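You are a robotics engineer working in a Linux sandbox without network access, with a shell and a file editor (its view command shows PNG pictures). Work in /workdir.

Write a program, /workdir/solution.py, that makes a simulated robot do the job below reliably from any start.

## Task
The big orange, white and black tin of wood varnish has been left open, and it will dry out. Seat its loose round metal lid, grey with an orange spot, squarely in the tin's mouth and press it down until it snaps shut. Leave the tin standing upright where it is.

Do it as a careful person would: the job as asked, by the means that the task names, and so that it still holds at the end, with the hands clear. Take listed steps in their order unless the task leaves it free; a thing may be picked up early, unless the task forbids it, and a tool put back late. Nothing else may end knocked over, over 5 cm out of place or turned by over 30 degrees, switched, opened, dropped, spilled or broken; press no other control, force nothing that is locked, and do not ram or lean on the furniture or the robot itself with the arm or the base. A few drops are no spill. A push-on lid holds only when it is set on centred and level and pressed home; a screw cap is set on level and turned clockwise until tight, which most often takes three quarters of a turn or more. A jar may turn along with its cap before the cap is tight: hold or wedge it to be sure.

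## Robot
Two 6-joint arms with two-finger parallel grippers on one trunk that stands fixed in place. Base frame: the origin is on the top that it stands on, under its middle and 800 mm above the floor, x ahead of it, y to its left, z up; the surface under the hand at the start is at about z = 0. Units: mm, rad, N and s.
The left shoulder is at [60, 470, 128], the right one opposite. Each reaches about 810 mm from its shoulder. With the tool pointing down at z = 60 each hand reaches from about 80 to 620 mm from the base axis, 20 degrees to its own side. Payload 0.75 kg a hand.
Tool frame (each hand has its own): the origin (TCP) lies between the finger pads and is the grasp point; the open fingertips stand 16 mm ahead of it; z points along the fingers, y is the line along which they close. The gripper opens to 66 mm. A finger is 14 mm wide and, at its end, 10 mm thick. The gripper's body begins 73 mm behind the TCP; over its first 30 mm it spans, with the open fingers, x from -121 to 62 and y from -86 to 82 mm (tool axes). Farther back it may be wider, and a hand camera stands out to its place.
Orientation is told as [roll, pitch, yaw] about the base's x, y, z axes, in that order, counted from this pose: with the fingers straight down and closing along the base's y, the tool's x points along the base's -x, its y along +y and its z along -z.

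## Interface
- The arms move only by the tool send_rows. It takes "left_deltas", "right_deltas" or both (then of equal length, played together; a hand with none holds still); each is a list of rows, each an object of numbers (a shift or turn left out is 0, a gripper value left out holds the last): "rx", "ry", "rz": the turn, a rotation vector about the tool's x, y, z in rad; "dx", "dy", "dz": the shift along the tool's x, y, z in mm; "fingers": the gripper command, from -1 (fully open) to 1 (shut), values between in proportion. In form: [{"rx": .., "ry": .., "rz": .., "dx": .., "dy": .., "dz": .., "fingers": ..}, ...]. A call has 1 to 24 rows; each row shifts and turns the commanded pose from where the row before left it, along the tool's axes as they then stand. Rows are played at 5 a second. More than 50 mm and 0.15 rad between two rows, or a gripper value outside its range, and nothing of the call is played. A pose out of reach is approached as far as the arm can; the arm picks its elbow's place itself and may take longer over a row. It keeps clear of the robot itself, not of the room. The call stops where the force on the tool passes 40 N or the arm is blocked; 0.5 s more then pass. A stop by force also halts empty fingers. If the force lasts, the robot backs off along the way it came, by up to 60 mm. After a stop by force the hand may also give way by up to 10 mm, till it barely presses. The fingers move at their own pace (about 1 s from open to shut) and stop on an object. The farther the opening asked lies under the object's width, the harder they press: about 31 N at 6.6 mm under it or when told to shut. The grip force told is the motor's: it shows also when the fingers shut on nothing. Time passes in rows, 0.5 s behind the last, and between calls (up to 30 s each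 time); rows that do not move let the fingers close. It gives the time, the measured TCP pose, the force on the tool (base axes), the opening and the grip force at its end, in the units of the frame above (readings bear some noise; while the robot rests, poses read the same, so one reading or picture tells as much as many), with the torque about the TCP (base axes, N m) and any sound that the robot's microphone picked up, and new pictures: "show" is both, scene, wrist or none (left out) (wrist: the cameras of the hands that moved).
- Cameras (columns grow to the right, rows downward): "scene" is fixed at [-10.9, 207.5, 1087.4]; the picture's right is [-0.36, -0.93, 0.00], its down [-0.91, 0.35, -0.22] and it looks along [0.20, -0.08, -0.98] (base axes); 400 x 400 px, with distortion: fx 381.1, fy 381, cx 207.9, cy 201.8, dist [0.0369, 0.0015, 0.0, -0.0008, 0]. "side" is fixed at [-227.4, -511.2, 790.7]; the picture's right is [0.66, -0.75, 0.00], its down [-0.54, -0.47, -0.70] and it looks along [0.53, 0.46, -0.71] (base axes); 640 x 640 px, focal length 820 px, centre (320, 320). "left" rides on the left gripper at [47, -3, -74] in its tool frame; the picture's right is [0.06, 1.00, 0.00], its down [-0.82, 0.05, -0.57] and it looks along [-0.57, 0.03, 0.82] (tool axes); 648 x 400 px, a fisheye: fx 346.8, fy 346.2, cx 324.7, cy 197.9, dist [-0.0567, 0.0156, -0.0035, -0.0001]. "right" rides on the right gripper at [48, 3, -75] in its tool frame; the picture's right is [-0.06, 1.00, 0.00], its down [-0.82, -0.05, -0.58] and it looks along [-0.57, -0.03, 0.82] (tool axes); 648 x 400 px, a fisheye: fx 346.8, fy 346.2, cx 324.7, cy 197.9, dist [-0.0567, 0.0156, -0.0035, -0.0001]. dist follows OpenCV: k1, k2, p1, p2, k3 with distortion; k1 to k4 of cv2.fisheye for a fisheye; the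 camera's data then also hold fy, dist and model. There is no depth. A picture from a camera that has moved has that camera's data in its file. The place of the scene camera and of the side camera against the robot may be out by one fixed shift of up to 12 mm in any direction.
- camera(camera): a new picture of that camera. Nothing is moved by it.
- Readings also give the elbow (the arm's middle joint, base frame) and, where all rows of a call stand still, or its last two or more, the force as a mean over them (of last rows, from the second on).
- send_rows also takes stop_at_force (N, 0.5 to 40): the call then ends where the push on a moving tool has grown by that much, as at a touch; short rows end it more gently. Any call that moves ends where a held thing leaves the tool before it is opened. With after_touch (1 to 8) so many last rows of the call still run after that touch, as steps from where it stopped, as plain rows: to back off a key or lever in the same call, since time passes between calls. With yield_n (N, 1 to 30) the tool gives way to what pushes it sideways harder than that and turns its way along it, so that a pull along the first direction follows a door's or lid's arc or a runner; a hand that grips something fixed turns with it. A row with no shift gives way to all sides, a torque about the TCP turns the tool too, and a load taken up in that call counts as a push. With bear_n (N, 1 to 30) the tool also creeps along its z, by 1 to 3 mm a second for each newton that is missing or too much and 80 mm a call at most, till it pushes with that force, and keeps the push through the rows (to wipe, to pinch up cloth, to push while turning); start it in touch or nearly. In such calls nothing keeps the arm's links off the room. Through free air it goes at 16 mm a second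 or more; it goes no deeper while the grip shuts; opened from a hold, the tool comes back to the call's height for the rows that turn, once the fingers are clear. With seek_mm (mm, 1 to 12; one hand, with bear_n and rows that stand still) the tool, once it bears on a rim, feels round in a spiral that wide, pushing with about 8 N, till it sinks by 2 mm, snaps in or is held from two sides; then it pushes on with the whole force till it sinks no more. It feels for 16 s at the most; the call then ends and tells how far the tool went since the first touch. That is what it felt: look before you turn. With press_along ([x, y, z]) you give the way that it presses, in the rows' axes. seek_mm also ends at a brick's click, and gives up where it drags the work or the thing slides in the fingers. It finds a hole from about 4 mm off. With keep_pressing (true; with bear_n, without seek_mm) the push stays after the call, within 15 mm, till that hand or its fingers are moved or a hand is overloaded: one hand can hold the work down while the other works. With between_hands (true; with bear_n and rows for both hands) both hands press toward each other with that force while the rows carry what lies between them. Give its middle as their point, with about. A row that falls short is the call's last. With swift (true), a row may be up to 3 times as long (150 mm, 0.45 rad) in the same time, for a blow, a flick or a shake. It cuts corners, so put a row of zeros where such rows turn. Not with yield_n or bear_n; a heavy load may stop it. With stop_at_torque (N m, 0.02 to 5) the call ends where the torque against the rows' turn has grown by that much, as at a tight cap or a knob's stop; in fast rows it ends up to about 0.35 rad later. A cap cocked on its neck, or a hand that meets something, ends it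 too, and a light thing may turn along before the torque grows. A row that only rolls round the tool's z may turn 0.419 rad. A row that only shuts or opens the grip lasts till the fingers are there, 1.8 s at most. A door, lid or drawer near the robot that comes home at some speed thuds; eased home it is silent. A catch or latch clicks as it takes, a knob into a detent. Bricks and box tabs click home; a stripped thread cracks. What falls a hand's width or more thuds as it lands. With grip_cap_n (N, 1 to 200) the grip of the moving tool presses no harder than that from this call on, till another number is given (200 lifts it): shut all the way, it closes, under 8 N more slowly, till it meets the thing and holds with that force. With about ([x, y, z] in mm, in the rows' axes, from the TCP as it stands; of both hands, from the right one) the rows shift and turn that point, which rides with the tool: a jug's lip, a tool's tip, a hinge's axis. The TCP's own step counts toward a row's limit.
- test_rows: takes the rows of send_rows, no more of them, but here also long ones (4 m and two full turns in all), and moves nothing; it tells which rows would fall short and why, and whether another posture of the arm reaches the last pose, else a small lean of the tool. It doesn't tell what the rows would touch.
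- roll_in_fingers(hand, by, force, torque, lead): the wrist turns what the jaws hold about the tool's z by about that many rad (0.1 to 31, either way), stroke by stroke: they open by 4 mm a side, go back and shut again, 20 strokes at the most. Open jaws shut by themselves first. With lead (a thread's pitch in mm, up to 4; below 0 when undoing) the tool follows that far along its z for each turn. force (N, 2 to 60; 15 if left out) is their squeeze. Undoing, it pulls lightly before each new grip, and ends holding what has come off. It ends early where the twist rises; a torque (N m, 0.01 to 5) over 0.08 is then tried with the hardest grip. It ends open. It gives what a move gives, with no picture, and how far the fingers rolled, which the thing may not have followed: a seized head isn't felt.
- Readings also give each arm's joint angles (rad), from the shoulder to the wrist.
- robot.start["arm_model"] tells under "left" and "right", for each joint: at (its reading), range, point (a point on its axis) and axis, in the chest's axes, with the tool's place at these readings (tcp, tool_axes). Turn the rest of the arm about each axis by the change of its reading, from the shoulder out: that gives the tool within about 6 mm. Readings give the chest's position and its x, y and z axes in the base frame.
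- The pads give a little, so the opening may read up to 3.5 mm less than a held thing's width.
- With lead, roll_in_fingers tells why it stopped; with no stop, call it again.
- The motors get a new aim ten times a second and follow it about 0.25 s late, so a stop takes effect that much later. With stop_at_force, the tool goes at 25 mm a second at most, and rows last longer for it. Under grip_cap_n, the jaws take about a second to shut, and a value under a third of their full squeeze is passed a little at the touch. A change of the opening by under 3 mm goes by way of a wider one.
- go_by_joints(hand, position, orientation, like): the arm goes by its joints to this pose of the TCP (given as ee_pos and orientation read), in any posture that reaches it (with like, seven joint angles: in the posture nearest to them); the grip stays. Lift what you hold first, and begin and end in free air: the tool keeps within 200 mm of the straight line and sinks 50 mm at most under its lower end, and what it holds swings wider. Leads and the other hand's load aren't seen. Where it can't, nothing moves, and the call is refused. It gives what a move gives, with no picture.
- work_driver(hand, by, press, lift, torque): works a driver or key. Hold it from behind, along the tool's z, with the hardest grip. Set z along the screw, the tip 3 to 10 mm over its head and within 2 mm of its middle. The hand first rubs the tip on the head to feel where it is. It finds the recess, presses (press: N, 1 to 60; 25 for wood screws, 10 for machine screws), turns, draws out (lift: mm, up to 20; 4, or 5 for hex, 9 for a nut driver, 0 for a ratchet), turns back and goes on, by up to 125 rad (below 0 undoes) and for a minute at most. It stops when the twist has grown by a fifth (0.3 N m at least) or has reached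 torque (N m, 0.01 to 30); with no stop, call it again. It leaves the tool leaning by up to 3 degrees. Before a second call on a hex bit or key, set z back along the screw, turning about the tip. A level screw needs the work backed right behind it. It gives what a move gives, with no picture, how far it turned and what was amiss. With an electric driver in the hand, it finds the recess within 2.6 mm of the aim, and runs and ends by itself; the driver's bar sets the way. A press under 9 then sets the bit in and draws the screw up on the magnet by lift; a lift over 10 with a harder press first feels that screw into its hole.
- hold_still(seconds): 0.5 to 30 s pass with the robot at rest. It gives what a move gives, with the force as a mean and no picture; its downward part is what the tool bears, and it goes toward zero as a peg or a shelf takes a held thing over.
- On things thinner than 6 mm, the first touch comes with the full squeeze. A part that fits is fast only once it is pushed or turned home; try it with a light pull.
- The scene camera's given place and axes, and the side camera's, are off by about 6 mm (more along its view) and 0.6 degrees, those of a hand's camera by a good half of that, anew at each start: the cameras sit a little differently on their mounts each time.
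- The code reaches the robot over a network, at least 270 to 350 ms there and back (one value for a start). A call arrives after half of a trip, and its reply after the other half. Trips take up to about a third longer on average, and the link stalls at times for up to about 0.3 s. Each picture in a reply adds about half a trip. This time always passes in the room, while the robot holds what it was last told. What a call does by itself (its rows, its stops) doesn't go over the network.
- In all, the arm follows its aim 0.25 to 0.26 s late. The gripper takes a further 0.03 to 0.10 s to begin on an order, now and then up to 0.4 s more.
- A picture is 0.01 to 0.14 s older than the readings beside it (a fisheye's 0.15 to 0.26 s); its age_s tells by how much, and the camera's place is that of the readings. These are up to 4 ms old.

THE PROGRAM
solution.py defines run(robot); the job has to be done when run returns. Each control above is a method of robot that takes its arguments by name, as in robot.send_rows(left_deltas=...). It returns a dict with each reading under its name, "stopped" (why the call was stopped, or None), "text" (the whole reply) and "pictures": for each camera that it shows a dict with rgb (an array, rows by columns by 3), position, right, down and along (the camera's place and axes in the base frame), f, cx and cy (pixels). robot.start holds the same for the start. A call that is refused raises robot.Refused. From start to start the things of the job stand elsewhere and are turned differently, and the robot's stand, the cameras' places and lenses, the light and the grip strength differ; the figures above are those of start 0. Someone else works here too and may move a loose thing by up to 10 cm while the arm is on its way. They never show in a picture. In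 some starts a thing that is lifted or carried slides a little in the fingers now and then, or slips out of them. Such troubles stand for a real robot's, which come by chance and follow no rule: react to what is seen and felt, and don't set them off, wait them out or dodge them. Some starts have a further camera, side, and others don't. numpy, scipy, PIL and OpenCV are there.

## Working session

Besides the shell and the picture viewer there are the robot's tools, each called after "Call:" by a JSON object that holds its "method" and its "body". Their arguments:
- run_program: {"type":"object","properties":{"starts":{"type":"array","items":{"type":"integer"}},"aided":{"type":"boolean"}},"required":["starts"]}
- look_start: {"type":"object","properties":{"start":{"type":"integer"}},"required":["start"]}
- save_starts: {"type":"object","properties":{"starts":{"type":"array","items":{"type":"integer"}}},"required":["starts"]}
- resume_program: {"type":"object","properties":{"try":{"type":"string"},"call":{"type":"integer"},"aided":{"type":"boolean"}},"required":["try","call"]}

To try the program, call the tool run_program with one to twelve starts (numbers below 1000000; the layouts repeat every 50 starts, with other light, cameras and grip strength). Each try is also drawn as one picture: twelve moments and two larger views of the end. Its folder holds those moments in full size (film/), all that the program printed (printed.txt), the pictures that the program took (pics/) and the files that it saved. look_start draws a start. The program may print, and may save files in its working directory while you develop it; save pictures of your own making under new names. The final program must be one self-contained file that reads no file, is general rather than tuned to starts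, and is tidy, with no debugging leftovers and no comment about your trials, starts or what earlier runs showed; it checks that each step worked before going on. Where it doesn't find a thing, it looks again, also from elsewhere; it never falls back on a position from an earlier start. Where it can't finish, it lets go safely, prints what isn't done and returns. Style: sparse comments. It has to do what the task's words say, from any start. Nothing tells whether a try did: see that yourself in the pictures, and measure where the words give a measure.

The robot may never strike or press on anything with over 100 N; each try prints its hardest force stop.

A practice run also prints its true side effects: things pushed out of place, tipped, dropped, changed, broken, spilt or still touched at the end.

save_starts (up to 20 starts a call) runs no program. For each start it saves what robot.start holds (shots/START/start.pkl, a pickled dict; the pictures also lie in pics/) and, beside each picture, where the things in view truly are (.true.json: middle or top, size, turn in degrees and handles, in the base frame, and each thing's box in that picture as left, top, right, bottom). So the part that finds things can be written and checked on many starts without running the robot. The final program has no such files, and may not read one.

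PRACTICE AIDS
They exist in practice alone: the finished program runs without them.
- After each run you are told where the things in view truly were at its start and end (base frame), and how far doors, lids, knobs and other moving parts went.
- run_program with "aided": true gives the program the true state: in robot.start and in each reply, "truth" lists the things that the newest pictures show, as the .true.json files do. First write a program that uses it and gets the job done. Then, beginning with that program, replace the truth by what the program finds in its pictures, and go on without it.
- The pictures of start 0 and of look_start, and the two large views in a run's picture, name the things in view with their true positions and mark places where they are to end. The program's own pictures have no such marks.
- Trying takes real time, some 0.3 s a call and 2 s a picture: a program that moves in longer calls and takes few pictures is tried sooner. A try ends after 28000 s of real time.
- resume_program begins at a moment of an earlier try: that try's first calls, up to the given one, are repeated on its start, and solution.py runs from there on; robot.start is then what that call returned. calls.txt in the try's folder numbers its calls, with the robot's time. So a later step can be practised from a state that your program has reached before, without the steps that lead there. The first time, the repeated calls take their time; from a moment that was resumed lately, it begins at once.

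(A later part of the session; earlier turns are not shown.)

Call:
{"method": "run_program", "body": {"starts": [100,101,102,106,110,113,115,119,121,130,139,143], "aided": true}}

```text
start 100: the program ran to its end; ended at 190 s after 75 calls; force stops 0; side effects: none; picture: runs/027_start100/film.png
truly, at the start (base frame, mm): wood varnish tin middle [68.0, -165.0, 59.0], turned -134.0 degrees; plywood offcut middle [410.0, 495.0, 5.0], turned -145.0 degrees; model table middle [310.0, 325.0, 51.0], turned 172.0 degrees; plywood offcut middle [385.0, 550.0, 5.0], turned 160.0 degrees; paint mixing cup middle [260.0, 435.0, 23.0], turned 180.0 degrees; beeswax block middle [275.0, 540.0, 11.0], turned -85.0 degrees; battery charger middle [520.0, 550.0, 14.0], turned -90.0 degrees; model stool middle [480.0, 290.0, 38.0], turned -168.0 degrees; sanding block middle [425.0, 660.0, 15.0], turned -176.0 degrees; sponge middle [275.0, 655.0, 16.0]; battery charger cord middle [574.0, 642.0, 11.0]; charging lead middle [603.0, 310.0, 2.0]; blue art brush middle [430.0, 205.0, 5.0], turned -3.0 degrees; rinsing glass middle [265.0, 205.0, 46.0], turned 180.0 degrees; small wooden chair middle [627.0, -531.0, 165.0], turned 174.0 degrees; red art brush middle [425.0, 165.0, 5.0], turned 3.0 degrees
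truly, at the end (base frame, mm): wood varnish tin middle [62.0, -165.0, 59.0], turned -132.0 degrees; model table middle [310.0, 325.0, 51.0], turned 172.0 degrees; paint mixing cup middle [260.0, 435.0, 23.0], turned 180.0 degrees; beeswax block middle [275.0, 540.0, 11.0], turned -85.0 degrees; plywood offcut middle [410.0, 495.0, 5.0], turned -145.0 degrees; plywood offcut middle [385.0, 550.0, 5.0], turned 160.0 degrees; model stool middle [480.0, 290.0, 38.0], turned -168.0 degrees; small wooden chair middle [627.0, -531.0, 165.0], turned 174.0 degrees; sponge middle [275.0, 655.0, 16.0]; rinsing glass middle [265.0, 205.0, 46.0], turned 180.0 degrees; battery charger middle [520.0, 550.0, 14.0], turned -90.0 degrees; sanding block middle [425.0, 660.0, 15.0], turned -176.0 degrees; turntable plate middle [623.0, -541.0, 72.0], turned to 0.0 degrees (shut 0.0, open 90.0); blue art brush middle [430.0, 205.0, 5.0], turned -3.0 degrees; lid middle [62.0, -165.0, 119.0], turned 142.0 degrees; red art brush middle [425.0, 165.0, 5.0], turned 3.0 degrees
truly, parts that move: turntable plate turns from 0 (shut) to 90 (open) degrees: 0 at the start, 0 to 0 on the way, 0 at the end; teach arm fore link turns from 0 (shut) to 100 (open) degrees: 0 at the start, 0 to 0 on the way, 0 at the end; teach arm hand turns from 0 (shut) to 110 (open) degrees: 0 at the start, 0 to 0 on the way, 0 at the end; teach arm upper link turns from 0 (shut) to 60 (open) degrees: -0 at the start, -0 to -0 on the way, -0 at the end; teach arm swivel turns from 0 (shut) to -45 (open) degrees: -0 at the start, -0 to -0 on the way, -0 at the end
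The lid is shut, and the tin stands where it stood.
drag rais lay cent pres put_

start 101: the program ran to its end; ended at 195 s after 68 calls; force stops 0; side effects: none; picture: runs/027_start101/film.png
truly, at the start (base frame, mm): wood varnish tin middle [204.0, -254.0, 59.0], turned -124.0 degrees; model table middle [310.0, 325.0, 51.0], turned 172.0 degrees; plywood offcut middle [410.0, 495.0, 5.0], turned -145.0 degrees; plywood offcut middle [385.0, 550.0, 5.0], turned 160.0 degrees; paint mixing cup middle [260.0, 435.0, 23.0], turned 180.0 degrees; model stool middle [480.0, 290.0, 38.0], turned -168.0 degrees; lid middle [201.0, -180.0, 49.0], turned -180.0 degrees; beeswax block middle [275.0, 540.0, 11.0], turned -85.0 degrees; battery charger middle [520.0, 550.0, 14.0], turned -90.0 degrees; sanding block middle [425.0, 660.0, 15.0], turned -176.0 degrees; sponge middle [275.0, 655.0, 16.0]; battery charger plug middle [628.0, 665.0, 78.0], turned -90.0 degrees; battery charger cord middle [574.0, 642.0, 11.0]; charging lead middle [603.0, 310.0, 2.0]; blue art brush middle [430.0, 205.0, 5.0], turned -3.0 degrees; rinsing glass middle [265.0, 205.0, 46.0], turned 180.0 degrees
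truly, at the end (base frame, mm): wood varnish tin middle [212.0, -255.0, 59.0], turned -122.0 degrees; model table middle [310.0, 325.0, 51.0], turned 172.0 degrees; lid middle [210.0, -256.0, 119.0], turned 134.0 degrees; paint mixing cup middle [260.0, 435.0, 23.0], turned 180.0 degrees; beeswax block middle [275.0, 540.0, 11.0], turned -85.0 degrees; plywood offcut middle [410.0, 495.0, 5.0], turned -145.0 degrees; plywood offcut middle [385.0, 550.0, 5.0], turned 160.0 degrees; model stool middle [480.0, 290.0, 38.0], turned -168.0 degrees; small wooden chair middle [627.0, -531.0, 165.0], turned 174.0 degrees; sponge middle [275.0, 655.0, 16.0]; rinsing glass middle [265.0, 205.0, 46.0], turned 180.0 degrees; battery charger middle [520.0, 550.0, 14.0], turned -90.0 degrees; sanding block middle [425.0, 660.0, 15.0], turned -176.0 degrees; turntable plate middle [623.0, -541.0, 72.0], turned to 0.0 degrees (shut 0.0, open 90.0); blue art brush middle [430.0, 205.0, 5.0], turned -3.0 degrees; red art brush middle [425.0, 165.0, 5.0], turned 3.0 degrees
truly, parts that move: teach arm fore link turns from 0 (shut) to 100 (open) degrees: 0 at the start, 0 to 0 on the way, 0 at the end; teach arm upper link turns from 0 (shut) to 60 (open) degrees: -0 at the start, -0 to -0 on the way, -0 at the end; turntable plate turns from 0 (shut) to 90 (open) degrees: 0 at the start, 0 to 0 on the way, 0 at the end; teach arm hand turns from 0 (shut) to 110 (open) degrees: 0 at the start, 0 to 0 on the way, 0 at the end; teach arm swivel turns from 0 (shut) to -45 (open) degrees: -0 at the start, -0 to -0 on the way, -0 at the end
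The lid is shut, and the tin stands where it stood.
take lay cent pres put_

start 102: the program ran to its end; ended at 196 s after 76 calls; force stops 0; side effects: none; picture: runs/027_start102/film.png
truly, at the start (base frame, mm): wood varnish tin middle [117.0, -138.0, 59.0], turned -129.0 degrees; model table middle [310.0, 375.0, 51.0], turned 172.0 degrees; plywood offcut middle [410.0, 545.0, 5.0], turned -145.0 degrees; model stool middle [480.0, 340.0, 38.0], turned -168.0 degrees; paint mixing cup middle [260.0, 485.0, 23.0], turned 180.0 degrees; plywood offcut middle [385.0, 600.0, 5.0], turned 160.0 degrees; beeswax block middle [275.0, 590.0, 11.0], turned -85.0 degrees; battery charger middle [520.0, 600.0, 14.0], turned -90.0 degrees; blue art brush middle [430.0, 255.0, 5.0], turned -3.0 degrees; rinsing glass middle [265.0, 255.0, 46.0], turned 180.0 degrees; sanding block middle [425.0, 710.0, 15.0], turned -176.0 degrees; charging lead middle [603.0, 360.0, 2.0]; sponge middle [275.0, 705.0, 16.0]; red art brush middle [425.0, 215.0, 5.0], turned 3.0 degrees; lid of the red paint middle [430.0, 145.0, 45.0], turned 180.0 degrees; lid of the blue paint middle [350.0, 145.0, 45.0], turned 180.0 degrees
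truly, at the end (base frame, mm): wood varnish tin middle [115.0, -138.0, 59.0], turned -127.0 degrees; model table middle [310.0, 375.0, 51.0], turned 172.0 degrees; paint mixing cup middle [260.0, 485.0, 23.0], turned 180.0 degrees; model stool middle [480.0, 340.0, 38.0], turned -168.0 degrees; beeswax block middle [275.0, 590.0, 11.0], turned -85.0 degrees; plywood offcut middle [410.0, 545.0, 5.0], turned -145.0 degrees; rinsing glass middle [265.0, 255.0, 46.0], turned 180.0 degrees; plywood offcut middle [385.0, 600.0, 5.0], turned 160.0 degrees; small wooden chair middle [627.0, -481.0, 165.0], turned 174.0 degrees; blue art brush middle [430.0, 255.0, 5.0], turned -3.0 degrees; sponge middle [275.0, 705.0, 16.0]; battery charger middle [520.0, 600.0, 14.0], turned -90.0 degrees; turntable plate middle [623.0, -491.0, 72.0], turned to 0.0 degrees (shut 0.0, open 90.0); lid of the green paint middle [270.0, 145.0, 45.0], turned 180.0 degrees; lid of the blue paint middle [350.0, 145.0, 45.0], turned 180.0 degrees; lid middle [115.0, -138.0, 119.0], turned -72.0 degrees
truly, parts that move: turntable plate turns from 0 (shut) to 90 (open) degrees: 0 at the start, 0 to 0 on the way, 0 at the end; teach arm fore link turns from 0 (shut) to 100 (open) degrees: 0 at the start, 0 to 0 on the way, 0 at the end; teach arm upper link turns from 0 (shut) to 60 (open) degrees: -0 at the start, -0 to -0 on the way, -0 at the end; teach arm hand turns from 0 (shut) to 110 (open) degrees: 0 at the start, 0 to 0 on the way, 0 at the end; teach arm swivel turns from 0 (shut) to -45 (open) degrees: -0 at the start, -0 to -0 on the way, -0 at the end
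The lid is shut, and the tin stands where it stood.
drag rais lay cent pres put_

start 106: the program ran to its end; ended at 123 s after 46 calls; force stops 0; side effects: none; picture: runs/027_start106/film.png
truly, at the start (base frame, mm): wood varnish tin middle [158.0, -78.0, 59.0], turned 62.0 degrees; lid middle [200.0, -105.0, 119.0], turned 180.0 degrees; lid of the green paint middle [270.0, 145.0, 45.0], turned 180.0 degrees; lid of the blue paint middle [350.0, 145.0, 45.0], turned 180.0 degrees; pot of green paint middle [270.0, 145.0, 24.0], turned 180.0 degrees; pot of blue paint middle [350.0, 145.0, 24.0], turned 180.0 degrees; small wooden chair middle [627.0, -481.0, 165.0], turned 174.0 degrees; lid of the red paint middle [430.0, 145.0, 45.0], turned 180.0 degrees; pot of red paint middle [430.0, 145.0, 24.0], turned 180.0 degrees; red elbow wire middle [557.0, -52.0, 147.0]; teach arm upper link middle [563.0, -42.0, 127.0], turned to -0.0 degrees (shut 0.0, open 60.0); stirring stick middle [480.0, 95.0, 2.0], turned -4.0 degrees; turntable plate middle [623.0, -491.0, 72.0], turned to 0.0 degrees (shut 0.0, open 90.0); teach arm fore link middle [554.0, -68.0, 90.0], turned to 0.0 degrees (shut 0.0, open 100.0); rinsing glass middle [265.0, 255.0, 46.0], turned 180.0 degrees; teach arm hand middle [549.0, -51.0, 38.0], turned to 0.0 degrees (shut 0.0, open 110.0)
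truly, at the end (base frame, mm): wood varnish tin middle [158.0, -79.0, 59.0], turned 63.0 degrees; model table middle [310.0, 375.0, 51.0], turned 172.0 degrees; paint mixing cup middle [260.0, 485.0, 23.0], turned 180.0 degrees; beeswax block middle [275.0, 590.0, 11.0], turned -85.0 degrees; model stool middle [480.0, 340.0, 38.0], turned -168.0 degrees; rinsing glass middle [265.0, 255.0, 46.0], turned 180.0 degrees; plywood offcut middle [385.0, 600.0, 5.0], turned 160.0 degrees; small wooden chair middle [627.0, -481.0, 165.0], turned 174.0 degrees; sponge middle [275.0, 705.0, 16.0]; blue art brush middle [430.0, 255.0, 5.0], turned -3.0 degrees; turntable plate middle [623.0, -491.0, 72.0], turned to 0.0 degrees (shut 0.0, open 90.0); lid of the green paint middle [270.0, 145.0, 45.0], turned 180.0 degrees; lid of the blue paint middle [350.0, 145.0, 45.0], turned 180.0 degrees; sanding block middle [425.0, 710.0, 15.0], turned -176.0 degrees; red art brush middle [425.0, 215.0, 5.0], turned 3.0 degrees; lid of the red paint middle [430.0, 145.0, 45.0], turned 180.0 degrees
truly, parts that move: teach arm upper link turns from 0 (shut) to 60 (open) degrees: -0 at the start, -0 to -0 on the way, -0 at the end; turntable plate turns from 0 (shut) to 90 (open) degrees: 0 at the start, 0 to 0 on the way, 0 at the end; teach arm fore link turns from 0 (shut) to 100 (open) degrees: 0 at the start, 0 to 0 on the way, 0 at the end; teach arm hand turns from 0 (shut) to 110 (open) degrees: 0 at the start, 0 to 0 on the way, 0 at the end
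The lid is shut, and the tin stands where it stood.
cent pres put_

start 110: the program ran to its end; ended at 238 s after 89 calls; force stops 0; side effects: none; picture: runs/027_start110/film.png
truly, at the start (base frame, mm): wood varnish tin middle [133.0, -34.0, 59.0], turned -5.0 degrees; model table middle [310.0, 325.0, 51.0], turned 172.0 degrees; plywood offcut middle [410.0, 495.0, 5.0], turned -145.0 degrees; plywood offcut middle [385.0, 550.0, 5.0], turned 160.0 degrees; paint mixing cup middle [260.0, 435.0, 23.0], turned -180.0 degrees; model stool middle [480.0, 290.0, 38.0], turned -168.0 degrees; beeswax block middle [275.0, 540.0, 11.0], turned -85.0 degrees; battery charger middle [520.0, 550.0, 14.0], turned -90.0 degrees; sanding block middle [425.0, 660.0, 15.0], turned -176.0 degrees; sponge middle [275.0, 655.0, 16.0]; battery charger plug middle [628.0, 665.0, 78.0], turned -90.0 degrees; battery charger cord middle [574.0, 642.0, 11.0]; small wooden chair middle [627.0, -531.0, 165.0], turned 174.0 degrees; charging lead middle [602.0, 310.0, 2.0]; lid middle [200.0, -155.0, 2.0], turned 180.0 degrees; blue art brush middle [430.0, 205.0, 5.0], turned -3.0 degrees
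truly, at the end (base frame, mm): wood varnish tin middle [132.0, -33.0, 59.0], turned -1.0 degrees; model table middle [310.0, 325.0, 51.0], turned 172.0 degrees; paint mixing cup middle [260.0, 435.0, 23.0], turned -180.0 degrees; beeswax block middle [275.0, 540.0, 11.0], turned -85.0 degrees; plywood offcut middle [410.0, 495.0, 5.0], turned -145.0 degrees; plywood offcut middle [385.0, 550.0, 5.0], turned 160.0 degrees; model stool middle [480.0, 290.0, 38.0], turned -168.0 degrees; small wooden chair middle [627.0, -531.0, 165.0], turned 174.0 degrees; sponge middle [275.0, 655.0, 16.0]; rinsing glass middle [265.0, 205.0, 46.0], turned 180.0 degrees; battery charger middle [520.0, 550.0, 14.0], turned -90.0 degrees; sanding block middle [425.0, 660.0, 15.0], turned -176.0 degrees; turntable plate middle [624.0, -541.0, 72.0], turned to 0.0 degrees (shut 0.0, open 90.0); blue art brush middle [430.0, 205.0, 5.0], turned -3.0 degrees; red art brush middle [425.0, 165.0, 5.0], turned 3.0 degrees; lid of the green paint middle [270.0, 95.0, 45.0], turned 180.0 degrees
truly, parts that move: turntable plate turns from 0 (shut) to 90 (open) degrees: 0 at the start, 0 to 0 on the way, 0 at the end; teach arm fore link turns from 0 (shut) to 100 (open) degrees: 0 at the start, 0 to 0 on the way, 0 at the end; teach arm upper link turns from 0 (shut) to 60 (open) degrees: -0 at the start, -0 to -0 on the way, -0 at the end; teach arm hand turns from 0 (shut) to 110 (open) degrees: 0 at the start, 0 to 0 on the way, 0 at the end
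The lid is shut, and the tin stands where it stood.
drag rais lay cent pres put_

start 113: the program ran to its end; ended at 221 s after 73 calls; force stops 0; side effects: none; picture: runs/027_start113/film.png
truly, at the start (base frame, mm): wood varnish tin middle [131.0, -101.0, 59.0], turned -42.0 degrees; plywood offcut middle [410.0, 495.0, 5.0], turned -145.0 degrees; model table middle [310.0, 325.0, 51.0], turned 172.0 degrees; plywood offcut middle [385.0, 550.0, 5.0], turned 160.0 degrees; paint mixing cup middle [260.0, 435.0, 23.0], turned 180.0 degrees; beeswax block middle [275.0, 540.0, 11.0], turned -85.0 degrees; battery charger middle [520.0, 550.0, 14.0], turned -90.0 degrees; model stool middle [480.0, 290.0, 38.0], turned -168.0 degrees; sanding block middle [425.0, 660.0, 15.0], turned -176.0 degrees; sponge middle [275.0, 655.0, 16.0]; battery charger cord middle [574.0, 642.0, 11.0]; battery charger plug middle [628.0, 665.0, 78.0], turned -90.0 degrees; charging lead middle [603.0, 310.0, 2.0]; blue art brush middle [430.0, 205.0, 5.0], turned -3.0 degrees; rinsing glass middle [265.0, 205.0, 46.0], turned 180.0 degrees; small wooden chair middle [627.0, -531.0, 165.0], turned 174.0 degrees
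truly, at the end (base frame, mm): wood varnish tin middle [135.0, -94.0, 59.0], turned -45.0 degrees; model table middle [310.0, 325.0, 51.0], turned 172.0 degrees; paint mixing cup middle [260.0, 435.0, 23.0], turned 180.0 degrees; beeswax block middle [275.0, 540.0, 11.0], turned -85.0 degrees; plywood offcut middle [410.0, 495.0, 5.0], turned -145.0 degrees; plywood offcut middle [385.0, 550.0, 5.0], turned 160.0 degrees; model stool middle [480.0, 290.0, 38.0], turned -168.0 degrees; sponge middle [275.0, 655.0, 16.0]; small wooden chair middle [627.0, -531.0, 165.0], turned 174.0 degrees; rinsing glass middle [265.0, 205.0, 46.0], turned 180.0 degrees; battery charger middle [520.0, 550.0, 14.0], turned -90.0 degrees; sanding block middle [425.0, 660.0, 15.0], turned -176.0 degrees; turntable plate middle [623.0, -541.0, 72.0], turned to 0.0 degrees (shut 0.0, open 90.0); blue art brush middle [430.0, 205.0, 5.0], turned -3.0 degrees; lid middle [135.0, -94.0, 119.0], turned 8.0 degrees; red art brush middle [425.0, 165.0, 5.0], turned 3.0 degrees
truly, parts that move: turntable plate turns from 0 (shut) to 90 (open) degrees: 0 at the start, 0 to 0 on the way, 0 at the end; teach arm fore link turns from 0 (shut) to 100 (open) degrees: 0 at the start, 0 to 0 on the way, 0 at the end; teach arm upper link turns from 0 (shut) to 60 (open) degrees: -0 at the start, -0 to -0 on the way, -0 at the end; teach arm hand turns from 0 (shut) to 110 (open) degrees: 0 at the start, 0 to 0 on the way, 0 at the end; teach arm swivel turns from 0 (shut) to -45 (open) degrees: -0 at the start, -0 to -0 on the way, -0 at the end
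Setback: the fingers didn't get the lid
The lid is shut, and the tin stands where it stood.
take take lay cent pres

start 115: the program ran to its end; ended at 188 s after 76 calls; force stops 0; side effects: none; picture: runs/027_start115/film.png
truly, at the start (base frame, mm): wood varnish tin middle [162.0, -164.0, 59.0], turned -94.0 degrees; model table middle [310.0, 425.0, 51.0], turned 172.0 degrees; model stool middle [480.0, 390.0, 38.0], turned -168.0 degrees; plywood offcut middle [410.0, 595.0, 5.0], turned -145.0 degrees; paint mixing cup middle [260.0, 535.0, 23.0], turned 180.0 degrees; blue art brush middle [430.0, 305.0, 5.0], turned -3.0 degrees; plywood offcut middle [385.0, 650.0, 5.0], turned 160.0 degrees; rinsing glass middle [265.0, 305.0, 46.0], turned 180.0 degrees; beeswax block middle [275.0, 640.0, 11.0], turned -85.0 degrees; red art brush middle [425.0, 265.0, 5.0], turned 3.0 degrees; battery charger middle [520.0, 650.0, 14.0], turned -90.0 degrees; charging lead middle [603.0, 410.0, 2.0]; lid of the red paint middle [430.0, 195.0, 45.0], turned 180.0 degrees; lid of the blue paint middle [350.0, 195.0, 45.0], turned 180.0 degrees; pot of red paint middle [430.0, 195.0, 24.0], turned 180.0 degrees; pot of blue paint middle [350.0, 195.0, 24.0], turned 180.0 degrees
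truly, at the end (base frame, mm): wood varnish tin middle [161.0, -161.0, 59.0], turned -93.0 degrees; model table middle [310.0, 425.0, 51.0], turned 172.0 degrees; paint mixing cup middle [260.0, 535.0, 23.0], turned 180.0 degrees; rinsing glass middle [265.0, 305.0, 46.0], turned 180.0 degrees; model stool middle [480.0, 390.0, 38.0], turned -168.0 degrees; small wooden chair middle [627.0, -431.0, 165.0], turned 174.0 degrees; plywood offcut middle [410.0, 595.0, 5.0], turned -145.0 degrees; beeswax block middle [275.0, 640.0, 11.0], turned -85.0 degrees; blue art brush middle [430.0, 305.0, 5.0], turned -3.0 degrees; lid of the green paint middle [270.0, 195.0, 45.0], turned 180.0 degrees; lid of the blue paint middle [350.0, 195.0, 45.0], turned 180.0 degrees; lid middle [161.0, -161.0, 119.0], turned -29.0 degrees; plywood offcut middle [385.0, 650.0, 5.0], turned 160.0 degrees; red art brush middle [425.0, 265.0, 5.0], turned 3.0 degrees; lid of the red paint middle [430.0, 195.0, 45.0], turned 180.0 degrees; pot of green paint middle [270.0, 195.0, 24.0], turned 180.0 degrees
truly, parts that move: turntable plate turns from 0 (shut) to 90 (open) degrees: 0 at the start, 0 to 0 on the way, 0 at the end; teach arm fore link turns from 0 (shut) to 100 (open) degrees: 0 at the start, 0 to 0 on the way, 0 at the end; teach arm upper link turns from 0 (shut) to 60 (open) degrees: -0 at the start, -0 to -0 on the way, -0 at the end; teach arm hand turns from 0 (shut) to 110 (open) degrees: 0 at the start, 0 to 0 on the way, 0 at the end; teach arm swivel turns from 0 (shut) to -45 (open) degrees: -0 at the start, -0 to -0 on the way, -0 at the end
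The lid is shut, and the tin stands where it stood.
drag rais lay cent pres put_

start 119: the program ran to its end; ended at 224 s after 87 calls; force stops 0; side effects: none; picture: runs/027_start119/film.png
truly, at the start (base frame, mm): wood varnish tin middle [60.0, -211.0, 59.0], turned -141.0 degrees; plywood offcut middle [410.0, 445.0, 5.0], turned -145.0 degrees; plywood offcut middle [385.0, 500.0, 5.0], turned 160.0 degrees; battery charger middle [520.0, 500.0, 14.0], turned -90.0 degrees; beeswax block middle [275.0, 490.0, 11.0], turned -85.0 degrees; model table middle [310.0, 275.0, 51.0], turned 172.0 degrees; sanding block middle [425.0, 610.0, 15.0], turned -176.0 degrees; paint mixing cup middle [260.0, 385.0, 23.0], turned -180.0 degrees; sponge middle [275.0, 605.0, 16.0]; model stool middle [480.0, 240.0, 38.0], turned -168.0 degrees; battery charger plug middle [628.0, 615.0, 78.0], turned -90.0 degrees; battery charger cord middle [574.0, 592.0, 11.0]; lid middle [200.0, -205.0, 2.0], turned 180.0 degrees; teach arm fore link middle [554.0, -167.0, 90.0], turned to 0.0 degrees (shut 0.0, open 100.0); teach arm upper link middle [563.0, -142.0, 127.0], turned to -0.0 degrees (shut 0.0, open 60.0); charging lead middle [602.0, 260.0, 2.0]
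truly, at the end (base frame, mm): wood varnish tin middle [51.0, -208.0, 59.0], turned -137.0 degrees; model table middle [310.0, 275.0, 51.0], turned 172.0 degrees; paint mixing cup middle [260.0, 385.0, 23.0], turned -180.0 degrees; beeswax block middle [275.0, 490.0, 11.0], turned -85.0 degrees; plywood offcut middle [385.0, 500.0, 5.0], turned 160.0 degrees; plywood offcut middle [410.0, 445.0, 5.0], turned -145.0 degrees; sponge middle [275.0, 605.0, 16.0]; sanding block middle [425.0, 610.0, 15.0], turned -176.0 degrees; small wooden chair middle [627.0, -581.0, 165.0], turned 174.0 degrees; battery charger middle [520.0, 500.0, 14.0], turned -90.0 degrees; model stool middle [480.0, 240.0, 38.0], turned -168.0 degrees; lid middle [51.0, -208.0, 119.0], turned 19.0 degrees; rinsing glass middle [265.0, 155.0, 46.0], turned 180.0 degrees; turntable plate middle [624.0, -591.0, 72.0], turned to 0.0 degrees (shut 0.0, open 90.0); teach arm fore link middle [554.0, -167.0, 90.0], turned to 0.0 degrees (shut 0.0, open 100.0); battery charger plug middle [628.0, 615.0, 78.0], turned -90.0 degrees
truly, parts that move: teach arm fore link turns from 0 (shut) to 100 (open) degrees: 0 at the start, 0 to 0 on the way, 0 at the end; teach arm upper link turns from 0 (shut) to 60 (open) degrees: -0 at the start, -0 to -0 on the way, -0 at the end; teach arm hand turns from 0 (shut) to 110 (open) degrees: 0 at the start, 0 to 0 on the way, 0 at the end; turntable plate turns from 0 (shut) to 90 (open) degrees: 0 at the start, 0 to 0 on the way, 0 at the end
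STOP 41 stopped in row 4 (right hand): the held thing left the tool; the commanded pose is now the measured 
Setback: the arm was stopped: stopped in row 4 (right hand): the held thing left the tool; the commanded pose is now the measured one
The lid is shut, and the tin stands where it stood.
drag rais lay cent pres put_ put_ put_

start 121: the program ran to its end; ended at 133 s after 49 calls; force stops 0; side effects: none; picture: runs/027_start121/film.png
truly, at the start (base frame, mm): wood varnish tin middle [86.0, -235.0, 59.0], turned -101.0 degrees; sanding block middle [425.0, 510.0, 15.0], turned -176.0 degrees; plywood offcut middle [385.0, 400.0, 5.0], turned 160.0 degrees; sponge middle [275.0, 505.0, 16.0]; battery charger plug middle [628.0, 515.0, 78.0], turned -90.0 degrees; battery charger middle [520.0, 400.0, 14.0], turned -90.0 degrees; plywood offcut middle [410.0, 345.0, 5.0], turned -145.0 degrees; beeswax block middle [275.0, 390.0, 11.0], turned -85.0 degrees; battery charger cord middle [574.0, 492.0, 11.0]; paint mixing cup middle [260.0, 285.0, 23.0], turned -180.0 degrees; lid middle [200.0, -305.0, 2.0], turned 180.0 degrees; model table middle [310.0, 175.0, 51.0], turned 172.0 degrees; teach arm fore link middle [554.0, -267.0, 90.0], turned to 0.0 degrees (shut 0.0, open 100.0); teach arm upper link middle [563.0, -242.0, 127.0], turned to -0.0 degrees (shut 0.0, open 60.0); small wooden chair middle [627.0, -681.0, 165.0], turned 174.0 degrees; teach arm hand middle [549.0, -251.0, 38.0], turned to 0.0 degrees (shut 0.0, open 110.0)
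truly, at the end (base frame, mm): wood varnish tin middle [68.0, -226.0, 59.0], turned -106.0 degrees; sponge middle [275.0, 505.0, 16.0]; beeswax block middle [275.0, 390.0, 11.0], turned -85.0 degrees; plywood offcut middle [385.0, 400.0, 5.0], turned 160.0 degrees; sanding block middle [425.0, 510.0, 15.0], turned -176.0 degrees; paint mixing cup middle [260.0, 285.0, 23.0], turned -180.0 degrees; plywood offcut middle [410.0, 345.0, 5.0], turned -145.0 degrees; model table middle [310.0, 175.0, 51.0], turned 172.0 degrees; battery charger middle [520.0, 400.0, 14.0], turned -90.0 degrees; lid middle [159.0, -283.0, 2.0], turned -175.0 degrees; teach arm upper link middle [563.0, -242.0, 127.0], turned to -0.0 degrees (shut 0.0, open 60.0); teach arm fore link middle [554.0, -267.0, 90.0], turned to 0.0 degrees (shut 0.0, open 100.0); battery charger plug middle [628.0, 515.0, 78.0], turned -90.0 degrees; battery charger cord middle [574.0, 492.0, 11.0]; teach arm hand middle [549.0, -251.0, 38.0], turned to 0.0 degrees (shut 0.0, open 110.0); teach arm swivel middle [587.0, -217.0, 85.0], turned to -0.0 degrees (shut 0.0, open -45.0)
truly, parts that move: teach arm fore link turns from 0 (shut) to 100 (open) degrees: 0 at the start, 0 to 0 on the way, 0 at the end; teach arm upper link turns from 0 (shut) to 60 (open) degrees: -0 at the start, -0 to -0 on the way, -0 at the end; teach arm hand turns from 0 (shut) to 110 (open) degrees: 0 at the start, 0 to 0 on the way, 0 at the end; teach arm swivel turns from 0 (shut) to -45 (open) degrees: -0 at the start, -0 to -0 on the way, -0 at the end
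Setback: no way to lay the lid on
Setback: no way to lay the lid on
Setback: no way to lay the lid on
Setback: no way to lay the lid on
Setback: no way to lay the lid on
Setback: no way to lay the lid on
Setback: no way to lay the lid on
Setback: no way to lay the lid on
Not done: the lid is not shut on the tin.
drag rais lay lay lay lay lay lay lay lay

start 130: the program ran to its end; ended at 264 s after 93 calls; force stops 0; side effects: none; picture: runs/027_start130/film.png
truly, at the start (base frame, mm): wood varnish tin middle [141.0, 43.0, 59.0], turned -18.0 degrees; lid of the blue paint middle [350.0, 145.0, 45.0], turned 180.0 degrees; lid of the green paint middle [270.0, 145.0, 45.0], turned 180.0 degrees; lid of the red paint middle [430.0, 145.0, 45.0], turned 180.0 degrees; pot of blue paint middle [350.0, 145.0, 24.0], turned 180.0 degrees; pot of green paint middle [270.0, 145.0, 24.0], turned 180.0 degrees; rinsing glass middle [265.0, 255.0, 46.0], turned 180.0 degrees; pot of red paint middle [430.0, 145.0, 24.0], turned 180.0 degrees; red elbow wire middle [557.0, -52.0, 147.0]; red art brush middle [425.0, 215.0, 5.0], turned 3.0 degrees; lid middle [200.0, -105.0, 2.0], turned 180.0 degrees; teach arm upper link middle [563.0, -42.0, 127.0], turned to -0.0 degrees (shut 0.0, open 60.0); model table middle [310.0, 375.0, 51.0], turned 172.0 degrees; teach arm fore link middle [554.0, -68.0, 90.0], turned to 0.0 degrees (shut 0.0, open 100.0); blue art brush middle [430.0, 255.0, 5.0], turned -3.0 degrees; stirring stick middle [480.0, 95.0, 2.0], turned -4.0 degrees
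truly, at the end (base frame, mm): wood varnish tin middle [139.0, 41.0, 59.0], turned -15.0 degrees; model table middle [310.0, 375.0, 51.0], turned 172.0 degrees; paint mixing cup middle [260.0, 485.0, 23.0], turned 180.0 degrees; model stool middle [480.0, 340.0, 38.0], turned -168.0 degrees; beeswax block middle [275.0, 590.0, 11.0], turned -85.0 degrees; plywood offcut middle [410.0, 545.0, 5.0], turned -145.0 degrees; plywood offcut middle [385.0, 600.0, 5.0], turned 160.0 degrees; rinsing glass middle [265.0, 255.0, 46.0], turned 180.0 degrees; small wooden chair middle [627.0, -481.0, 165.0], turned 174.0 degrees; blue art brush middle [430.0, 255.0, 5.0], turned -3.0 degrees; battery charger middle [520.0, 600.0, 14.0], turned -90.0 degrees; turntable plate middle [623.0, -491.0, 72.0], turned to 0.0 degrees (shut 0.0, open 90.0); sanding block middle [425.0, 710.0, 15.0], turned -176.0 degrees; red art brush middle [425.0, 215.0, 5.0], turned 3.0 degrees; lid of the blue paint middle [350.0, 145.0, 45.0], turned 180.0 degrees; lid of the green paint middle [270.0, 145.0, 45.0], turned 180.0 degrees
truly, parts that move: teach arm upper link turns from 0 (shut) to 60 (open) degrees: -0 at the start, -0 to -0 on the way, -0 at the end; teach arm fore link turns from 0 (shut) to 100 (open) degrees: 0 at the start, 0 to 0 on the way, 0 at the end; teach arm hand turns from 0 (shut) to 110 (open) degrees: 0 at the start, 0 to 0 on the way, 0 at the end; teach arm swivel turns from 0 (shut) to -45 (open) degrees: -0 at the start, -0 to -0 on the way, -0 at the end; turntable plate turns from 0 (shut) to 90 (open) degrees: 0 at the start, 0 to 0 on the way, 0 at the end
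The lid is shut, and the tin stands where it stood.
drag rais lay cent pres put_

start 139: the program ran to its end; ended at 172 s after 74 calls; force stops 0; side effects: none; picture: runs/027_start139/film.png
truly, at the start (base frame, mm): wood varnish tin middle [74.0, -250.0, 59.0], turned -56.0 degrees; sanding block middle [425.0, 510.0, 15.0], turned -176.0 degrees; plywood offcut middle [385.0, 400.0, 5.0], turned 160.0 degrees; sponge middle [275.0, 505.0, 16.0]; lid middle [200.0, -305.0, 2.0], turned 180.0 degrees; battery charger middle [520.0, 400.0, 14.0], turned -90.0 degrees; plywood offcut middle [410.0, 345.0, 5.0], turned -145.0 degrees; beeswax block middle [275.0, 390.0, 11.0], turned -85.0 degrees; battery charger plug middle [628.0, 515.0, 78.0], turned -90.0 degrees; battery charger cord middle [574.0, 492.0, 11.0]; paint mixing cup middle [260.0, 285.0, 23.0], turned -180.0 degrees; model table middle [310.0, 175.0, 51.0], turned 172.0 degrees; teach arm fore link middle [554.0, -267.0, 90.0], turned to 0.0 degrees (shut 0.0, open 100.0); teach arm upper link middle [563.0, -242.0, 127.0], turned to -0.0 degrees (shut 0.0, open 60.0); teach arm hand middle [549.0, -251.0, 38.0], turned to 0.0 degrees (shut 0.0, open 110.0); lid of the green paint middle [270.0, -55.0, 45.0], turned 180.0 degrees
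truly, at the end (base frame, mm): wood varnish tin middle [56.0, -243.0, 59.0], turned -53.0 degrees; sponge middle [275.0, 505.0, 16.0]; beeswax block middle [275.0, 390.0, 11.0], turned -85.0 degrees; plywood offcut middle [385.0, 400.0, 5.0], turned 160.0 degrees; sanding block middle [425.0, 510.0, 15.0], turned -176.0 degrees; paint mixing cup middle [260.0, 285.0, 23.0], turned -180.0 degrees; plywood offcut middle [410.0, 345.0, 5.0], turned -145.0 degrees; model table middle [310.0, 175.0, 51.0], turned 172.0 degrees; battery charger middle [520.0, 400.0, 14.0], turned -90.0 degrees; teach arm fore link middle [554.0, -267.0, 90.0], turned to 0.0 degrees (shut 0.0, open 100.0); teach arm upper link middle [563.0, -242.0, 127.0], turned to -0.0 degrees (shut 0.0, open 60.0); lid middle [154.0, -282.0, 2.0], turned 172.0 degrees; battery charger plug middle [628.0, 515.0, 78.0], turned -90.0 degrees; battery charger cord middle [574.0, 492.0, 11.0]; teach arm hand middle [549.0, -251.0, 38.0], turned to 0.0 degrees (shut 0.0, open 110.0); small wooden chair middle [627.0, -681.0, 165.0], turned 174.0 degrees
truly, parts that move: teach arm fore link turns from 0 (shut) to 100 (open) degrees: 0 at the start, 0 to 0 on the way, 0 at the end; teach arm upper link turns from 0 (shut) to 60 (open) degrees: -0 at the start, -0 to -0 on the way, -0 at the end; teach arm hand turns from 0 (shut) to 110 (open) degrees: 0 at the start, 0 to 0 on the way, 0 at the end; teach arm swivel turns from 0 (shut) to -45 (open) degrees: -0 at the start, -0 to -0 on the way, -0 at the end
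Setback: no way to lay the lid on
Setback: no way to lay the lid on
Setback: no way to lay the lid on
Setback: no way to lay the lid on
Setback: no way to lay the lid on
Setback: no way to lay the lid on
Setback: no way to lay the lid on
Setback: no way to lay the lid on
Not done: the lid is not shut on the tin.
drag drag drag rais lay lay lay lay lay lay lay lay

start 143: the program ran to its end; ended at 167 s after 57 calls; force stops 0; side effects: none; picture: runs/027_start143/film.png
truly, at the start (base frame, mm): wood varnish tin middle [153.0, -29.0, 59.0], turned -147.0 degrees; lid middle [202.0, -66.0, 51.0], turned -139.0 degrees; lid of the green paint middle [270.0, 145.0, 45.0], turned 180.0 degrees; lid of the blue paint middle [350.0, 145.0, 45.0], turned 180.0 degrees; pot of green paint middle [270.0, 145.0, 24.0], turned 180.0 degrees; pot of blue paint middle [350.0, 145.0, 24.0], turned 180.0 degrees; lid of the red paint middle [430.0, 145.0, 45.0], turned 180.0 degrees; red elbow wire middle [557.0, -52.0, 147.0]; pot of red paint middle [430.0, 145.0, 24.0], turned 180.0 degrees; teach arm upper link middle [563.0, -42.0, 127.0], turned to -0.0 degrees (shut 0.0, open 60.0); teach arm fore link middle [554.0, -68.0, 90.0], turned to 0.0 degrees (shut 0.0, open 100.0); stirring stick middle [480.0, 95.0, 2.0], turned -4.0 degrees; rinsing glass middle [265.0, 255.0, 46.0], turned 180.0 degrees; teach arm hand middle [549.0, -51.0, 38.0], turned to 0.0 degrees (shut 0.0, open 110.0); teach arm swivel middle [587.0, -17.0, 85.0], turned to -0.0 degrees (shut 0.0, open -45.0); red art brush middle [425.0, 215.0, 5.0], turned 3.0 degrees
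truly, at the end (base frame, mm): wood varnish tin middle [153.0, -21.0, 59.0], turned -147.0 degrees; model table middle [310.0, 375.0, 51.0], turned 172.0 degrees; paint mixing cup middle [260.0, 485.0, 23.0], turned 180.0 degrees; model stool middle [480.0, 340.0, 38.0], turned -168.0 degrees; plywood offcut middle [410.0, 545.0, 5.0], turned -145.0 degrees; rinsing glass middle [265.0, 255.0, 46.0], turned 180.0 degrees; plywood offcut middle [385.0, 600.0, 5.0], turned 160.0 degrees; small wooden chair middle [627.0, -481.0, 165.0], turned 174.0 degrees; blue art brush middle [430.0, 255.0, 5.0], turned -3.0 degrees; turntable plate middle [623.0, -491.0, 72.0], turned to 0.0 degrees (shut 0.0, open 90.0); lid of the green paint middle [270.0, 145.0, 45.0], turned 180.0 degrees; sanding block middle [425.0, 710.0, 15.0], turned -176.0 degrees; lid of the blue paint middle [350.0, 145.0, 45.0], turned 180.0 degrees; red art brush middle [425.0, 215.0, 5.0], turned 3.0 degrees; lid of the red paint middle [430.0, 145.0, 45.0], turned 180.0 degrees; pot of green paint middle [270.0, 145.0, 24.0], turned 180.0 degrees
truly, parts that move: teach arm upper link turns from 0 (shut) to 60 (open) degrees: -0 at the start, -0 to -0 on the way, -0 at the end; teach arm fore link turns from 0 (shut) to 100 (open) degrees: 0 at the start, 0 to 0 on the way, 0 at the end; teach arm hand turns from 0 (shut) to 110 (open) degrees: 0 at the start, 0 to 0 on the way, 0 at the end; teach arm swivel turns from 0 (shut) to -45 (open) degrees: -0 at the start, -0 to -0 on the way, -0 at the end; turntable plate turns from 0 (shut) to 90 (open) degrees: 0 at the start, 0 to 0 on the way, 0 at the end
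The lid is shut, and the tin stands where it stood.
take lay cent pres
```

```bash
cd /workdir/dev; for s in 101 113 119 139 121; do echo == $s; cat ../runs/027_start$s/stages.txt | grep -v "^lay" ; done; grep -c HEARD ../runs/027*/stages.txt
```

```text
== 101
prepare 8 off [ 0.  -0.2 -0.5 -0.7  2.5  1.2]
survey 16 F [-2.1 71.1 48.6] t68 home [-1.  -0.7] | [-3. 74. 49.] t67
look_close 17 fix [3.1 3.8 2.8] 0.70
take_leaning 22 open 2.1
survey 37 F [-23.6  11.9 120. ] t0 home [-3.7  1.4] | [-27.  14. 119.] t0
look_close 38 fix [ 2.1 -0.3 -0.5] 0.92
HEARD 41 snap
centre 42 
survey 44 F [ -1.3  -0.  120. ] t0 home [ 3.7 -5.3] | [ -1.  -1. 119.] t0
look_close 45 fix [ 0.6  0.1 -0.3] 0.92
press 58 
survey 60 F [ -1.2  -0.1 120. ] t0 home [ 8.7 -3.8] | [ -2.  -1. 119.] t0
look_close 61 fix [ 1.7  0.2 -0.8] 0.92
put_back 65 
survey 67 F [ -1.1  -0.2 120. ] t0 home [ 6.9 -2.7] | [ -2.  -1. 119.] t0
== 113
prepare 7 off [-0.  -0.  -0.2 -6.6 -0.1 -2.5]
survey 13 F [ 36.8 -56.4  60. ] t75 home [-0.9 -0.3] | [ 38. -54.  50.] t76
look_close 15 fix [-1.1 -5.8 -1.3] 0.74
take_leaning 20 open 0.0
survey 30 F [ 51.  -48.2  49.1] t72 home [-0.9 -0.6] | [ 54. -48.  49.] t72
look_close 32 fix [ 2.3  1.5 -1.7] 0.80
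take_leaning 37 open 2.1
survey 50 F [ -9.1 -27.7 120. ] t1 home [2.1 2.2] | [ -7. -28. 119.] t0
look_close 52 fix [ 1.3 -3.8  0.1] 0.92
centre 56 
survey 58 F [  0.5  -0.3 120. ] t0 home [4.6 4.7] | [  1.  -1. 119.] t0
look_close 59 fix [ 0.9  0.  -0.2] 0.92
HEARD 64 snap
press 70 
survey 72 F [ -0.5   0.3 120. ] t0 home [3.9 5.4] | [  0.   0. 119.] t0
== 119
prepare 7 off [-0.  -0.4 -0.7 -2.9 -0.4  4.4]
survey 8 F [139.1   6.4   3. ] t1 home [ 1.6 -1.7] | [140.   6.   2.] t0
look_close 9 fix [0.4 1.2 2.4] 0.90
drag 18 
survey 20 F [120.9  10.    3. ] t1 home [-0.5 -0.8] | [120.   8.   2.] t0
look_close 21 fix [ 1.3 -3.8  1.7] 0.93
raise_flat 35 open 2.4
STOP 41 stopped in row 4 (right hand): the held thing left the tool; the commanded pose is now the measured 
survey 44 F [  9.1 -14.1 120. ] t0 home [-21.5  -0.7] | [  9. -15. 119.] t0
look_close 45 fix [ 2.  -0.2 -1.3] 0.92
centre 49 
survey 51 F [ -0.    0.1 120. ] t0 home [-24.4   6.3] | [  1.  -1. 119.] t0
look_close 52 fix [-0.8  1.6 -1.3] 0.92
HEARD 57 snap
press 62 
survey 64 F [ -0.2   0.5 120. ] t0 home [-24.8   6.7] | [  0.   0. 119.] t0
look_close 65 fix [-0.4  1.9  0.1] 0.92
put_back 69 
survey 71 F [ -0.4   0.4 120. ] t0 home [-8.7  2.4] | [  0.   0. 119.] t0
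look_close 72 fix [-0.9  1.7  0.1] 0.92
put_back 76 
survey 78 F [ -0.3   0.5 120. ] t0 home [-8.9  1.7] | [  0.   0. 119.] t0
look_close 79 fix [-0.9  2.1 -0.2] 0.92
put_back 83 
survey 85 F [ -0.3   0.5 120. ] t0 home [-7.4  1.1] | [  0.   0. 119.] t0
== 139
prepare 7 off [-0.  -0.2 -0.7  4.   0.8 -2.8]
survey 9 F [127.1 -53.3   3. ] t1 home [ 1.7 -1.2] | [126. -55.   2.] t0
look_close 10 fix [-1.1  1.9 -1.3] 0.89
drag 19 
survey 21 F [119.3 -49.1   3. ] t0 home [ 1.9 -1. ] | [119. -51.   2.] t0
look_close 22 fix [-0.8  1.9 -1.1] 0.88
drag 32 
survey 34 F [114.8 -46.3   3. ] t0 home [ 1.8 -0.9] | [114. -47.   2.] t0
look_close 35 fix [-1.3  1.9 -0.8] 0.85
drag 45 
survey 47 F [109.  -41.9   3. ] t1 home [ 1.8 -1.2] | [108. -43.   2.] t0
look_close 48 fix [ 0.2  5.5 -2.3] 0.88
raise_flat 63 open 2.5
== 121
prepare 8 off [-0.  -0.2 -0.7 -1.6 -2.7 -1.2]
survey 10 F [112.9 -70.5   3. ] t0 home [ 1.1 -0.5] | [114. -70.   2.] t0
look_close 11 fix [ 0.1  1.8 -0.3] 0.92
drag 20 
survey 22 F [ 97.3 -59.4   3. ] t0 home [ 1.2 -0.2] | [ 98. -59.   2.] t0
look_close 23 fix [ 0.5  3.6 -0.8] 0.86
raise_flat 38 open 2.0
../runs/027_start100/stages.txt:1
../runs/027_start101/stages.txt:1
../runs/027_start102/stages.txt:1
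../runs/027_start106/stages.txt:1
../runs/027_start110/stages.txt:1
../runs/027_start113/stages.txt:1
../runs/027_start115/stages.txt:1
../runs/027_start119/stages.txt:1
../runs/027_start121/stages.txt:0
../runs/027_start130/stages.txt:1
../runs/027_start139/stages.txt:0
../runs/027_start143/stages.txt:1
```

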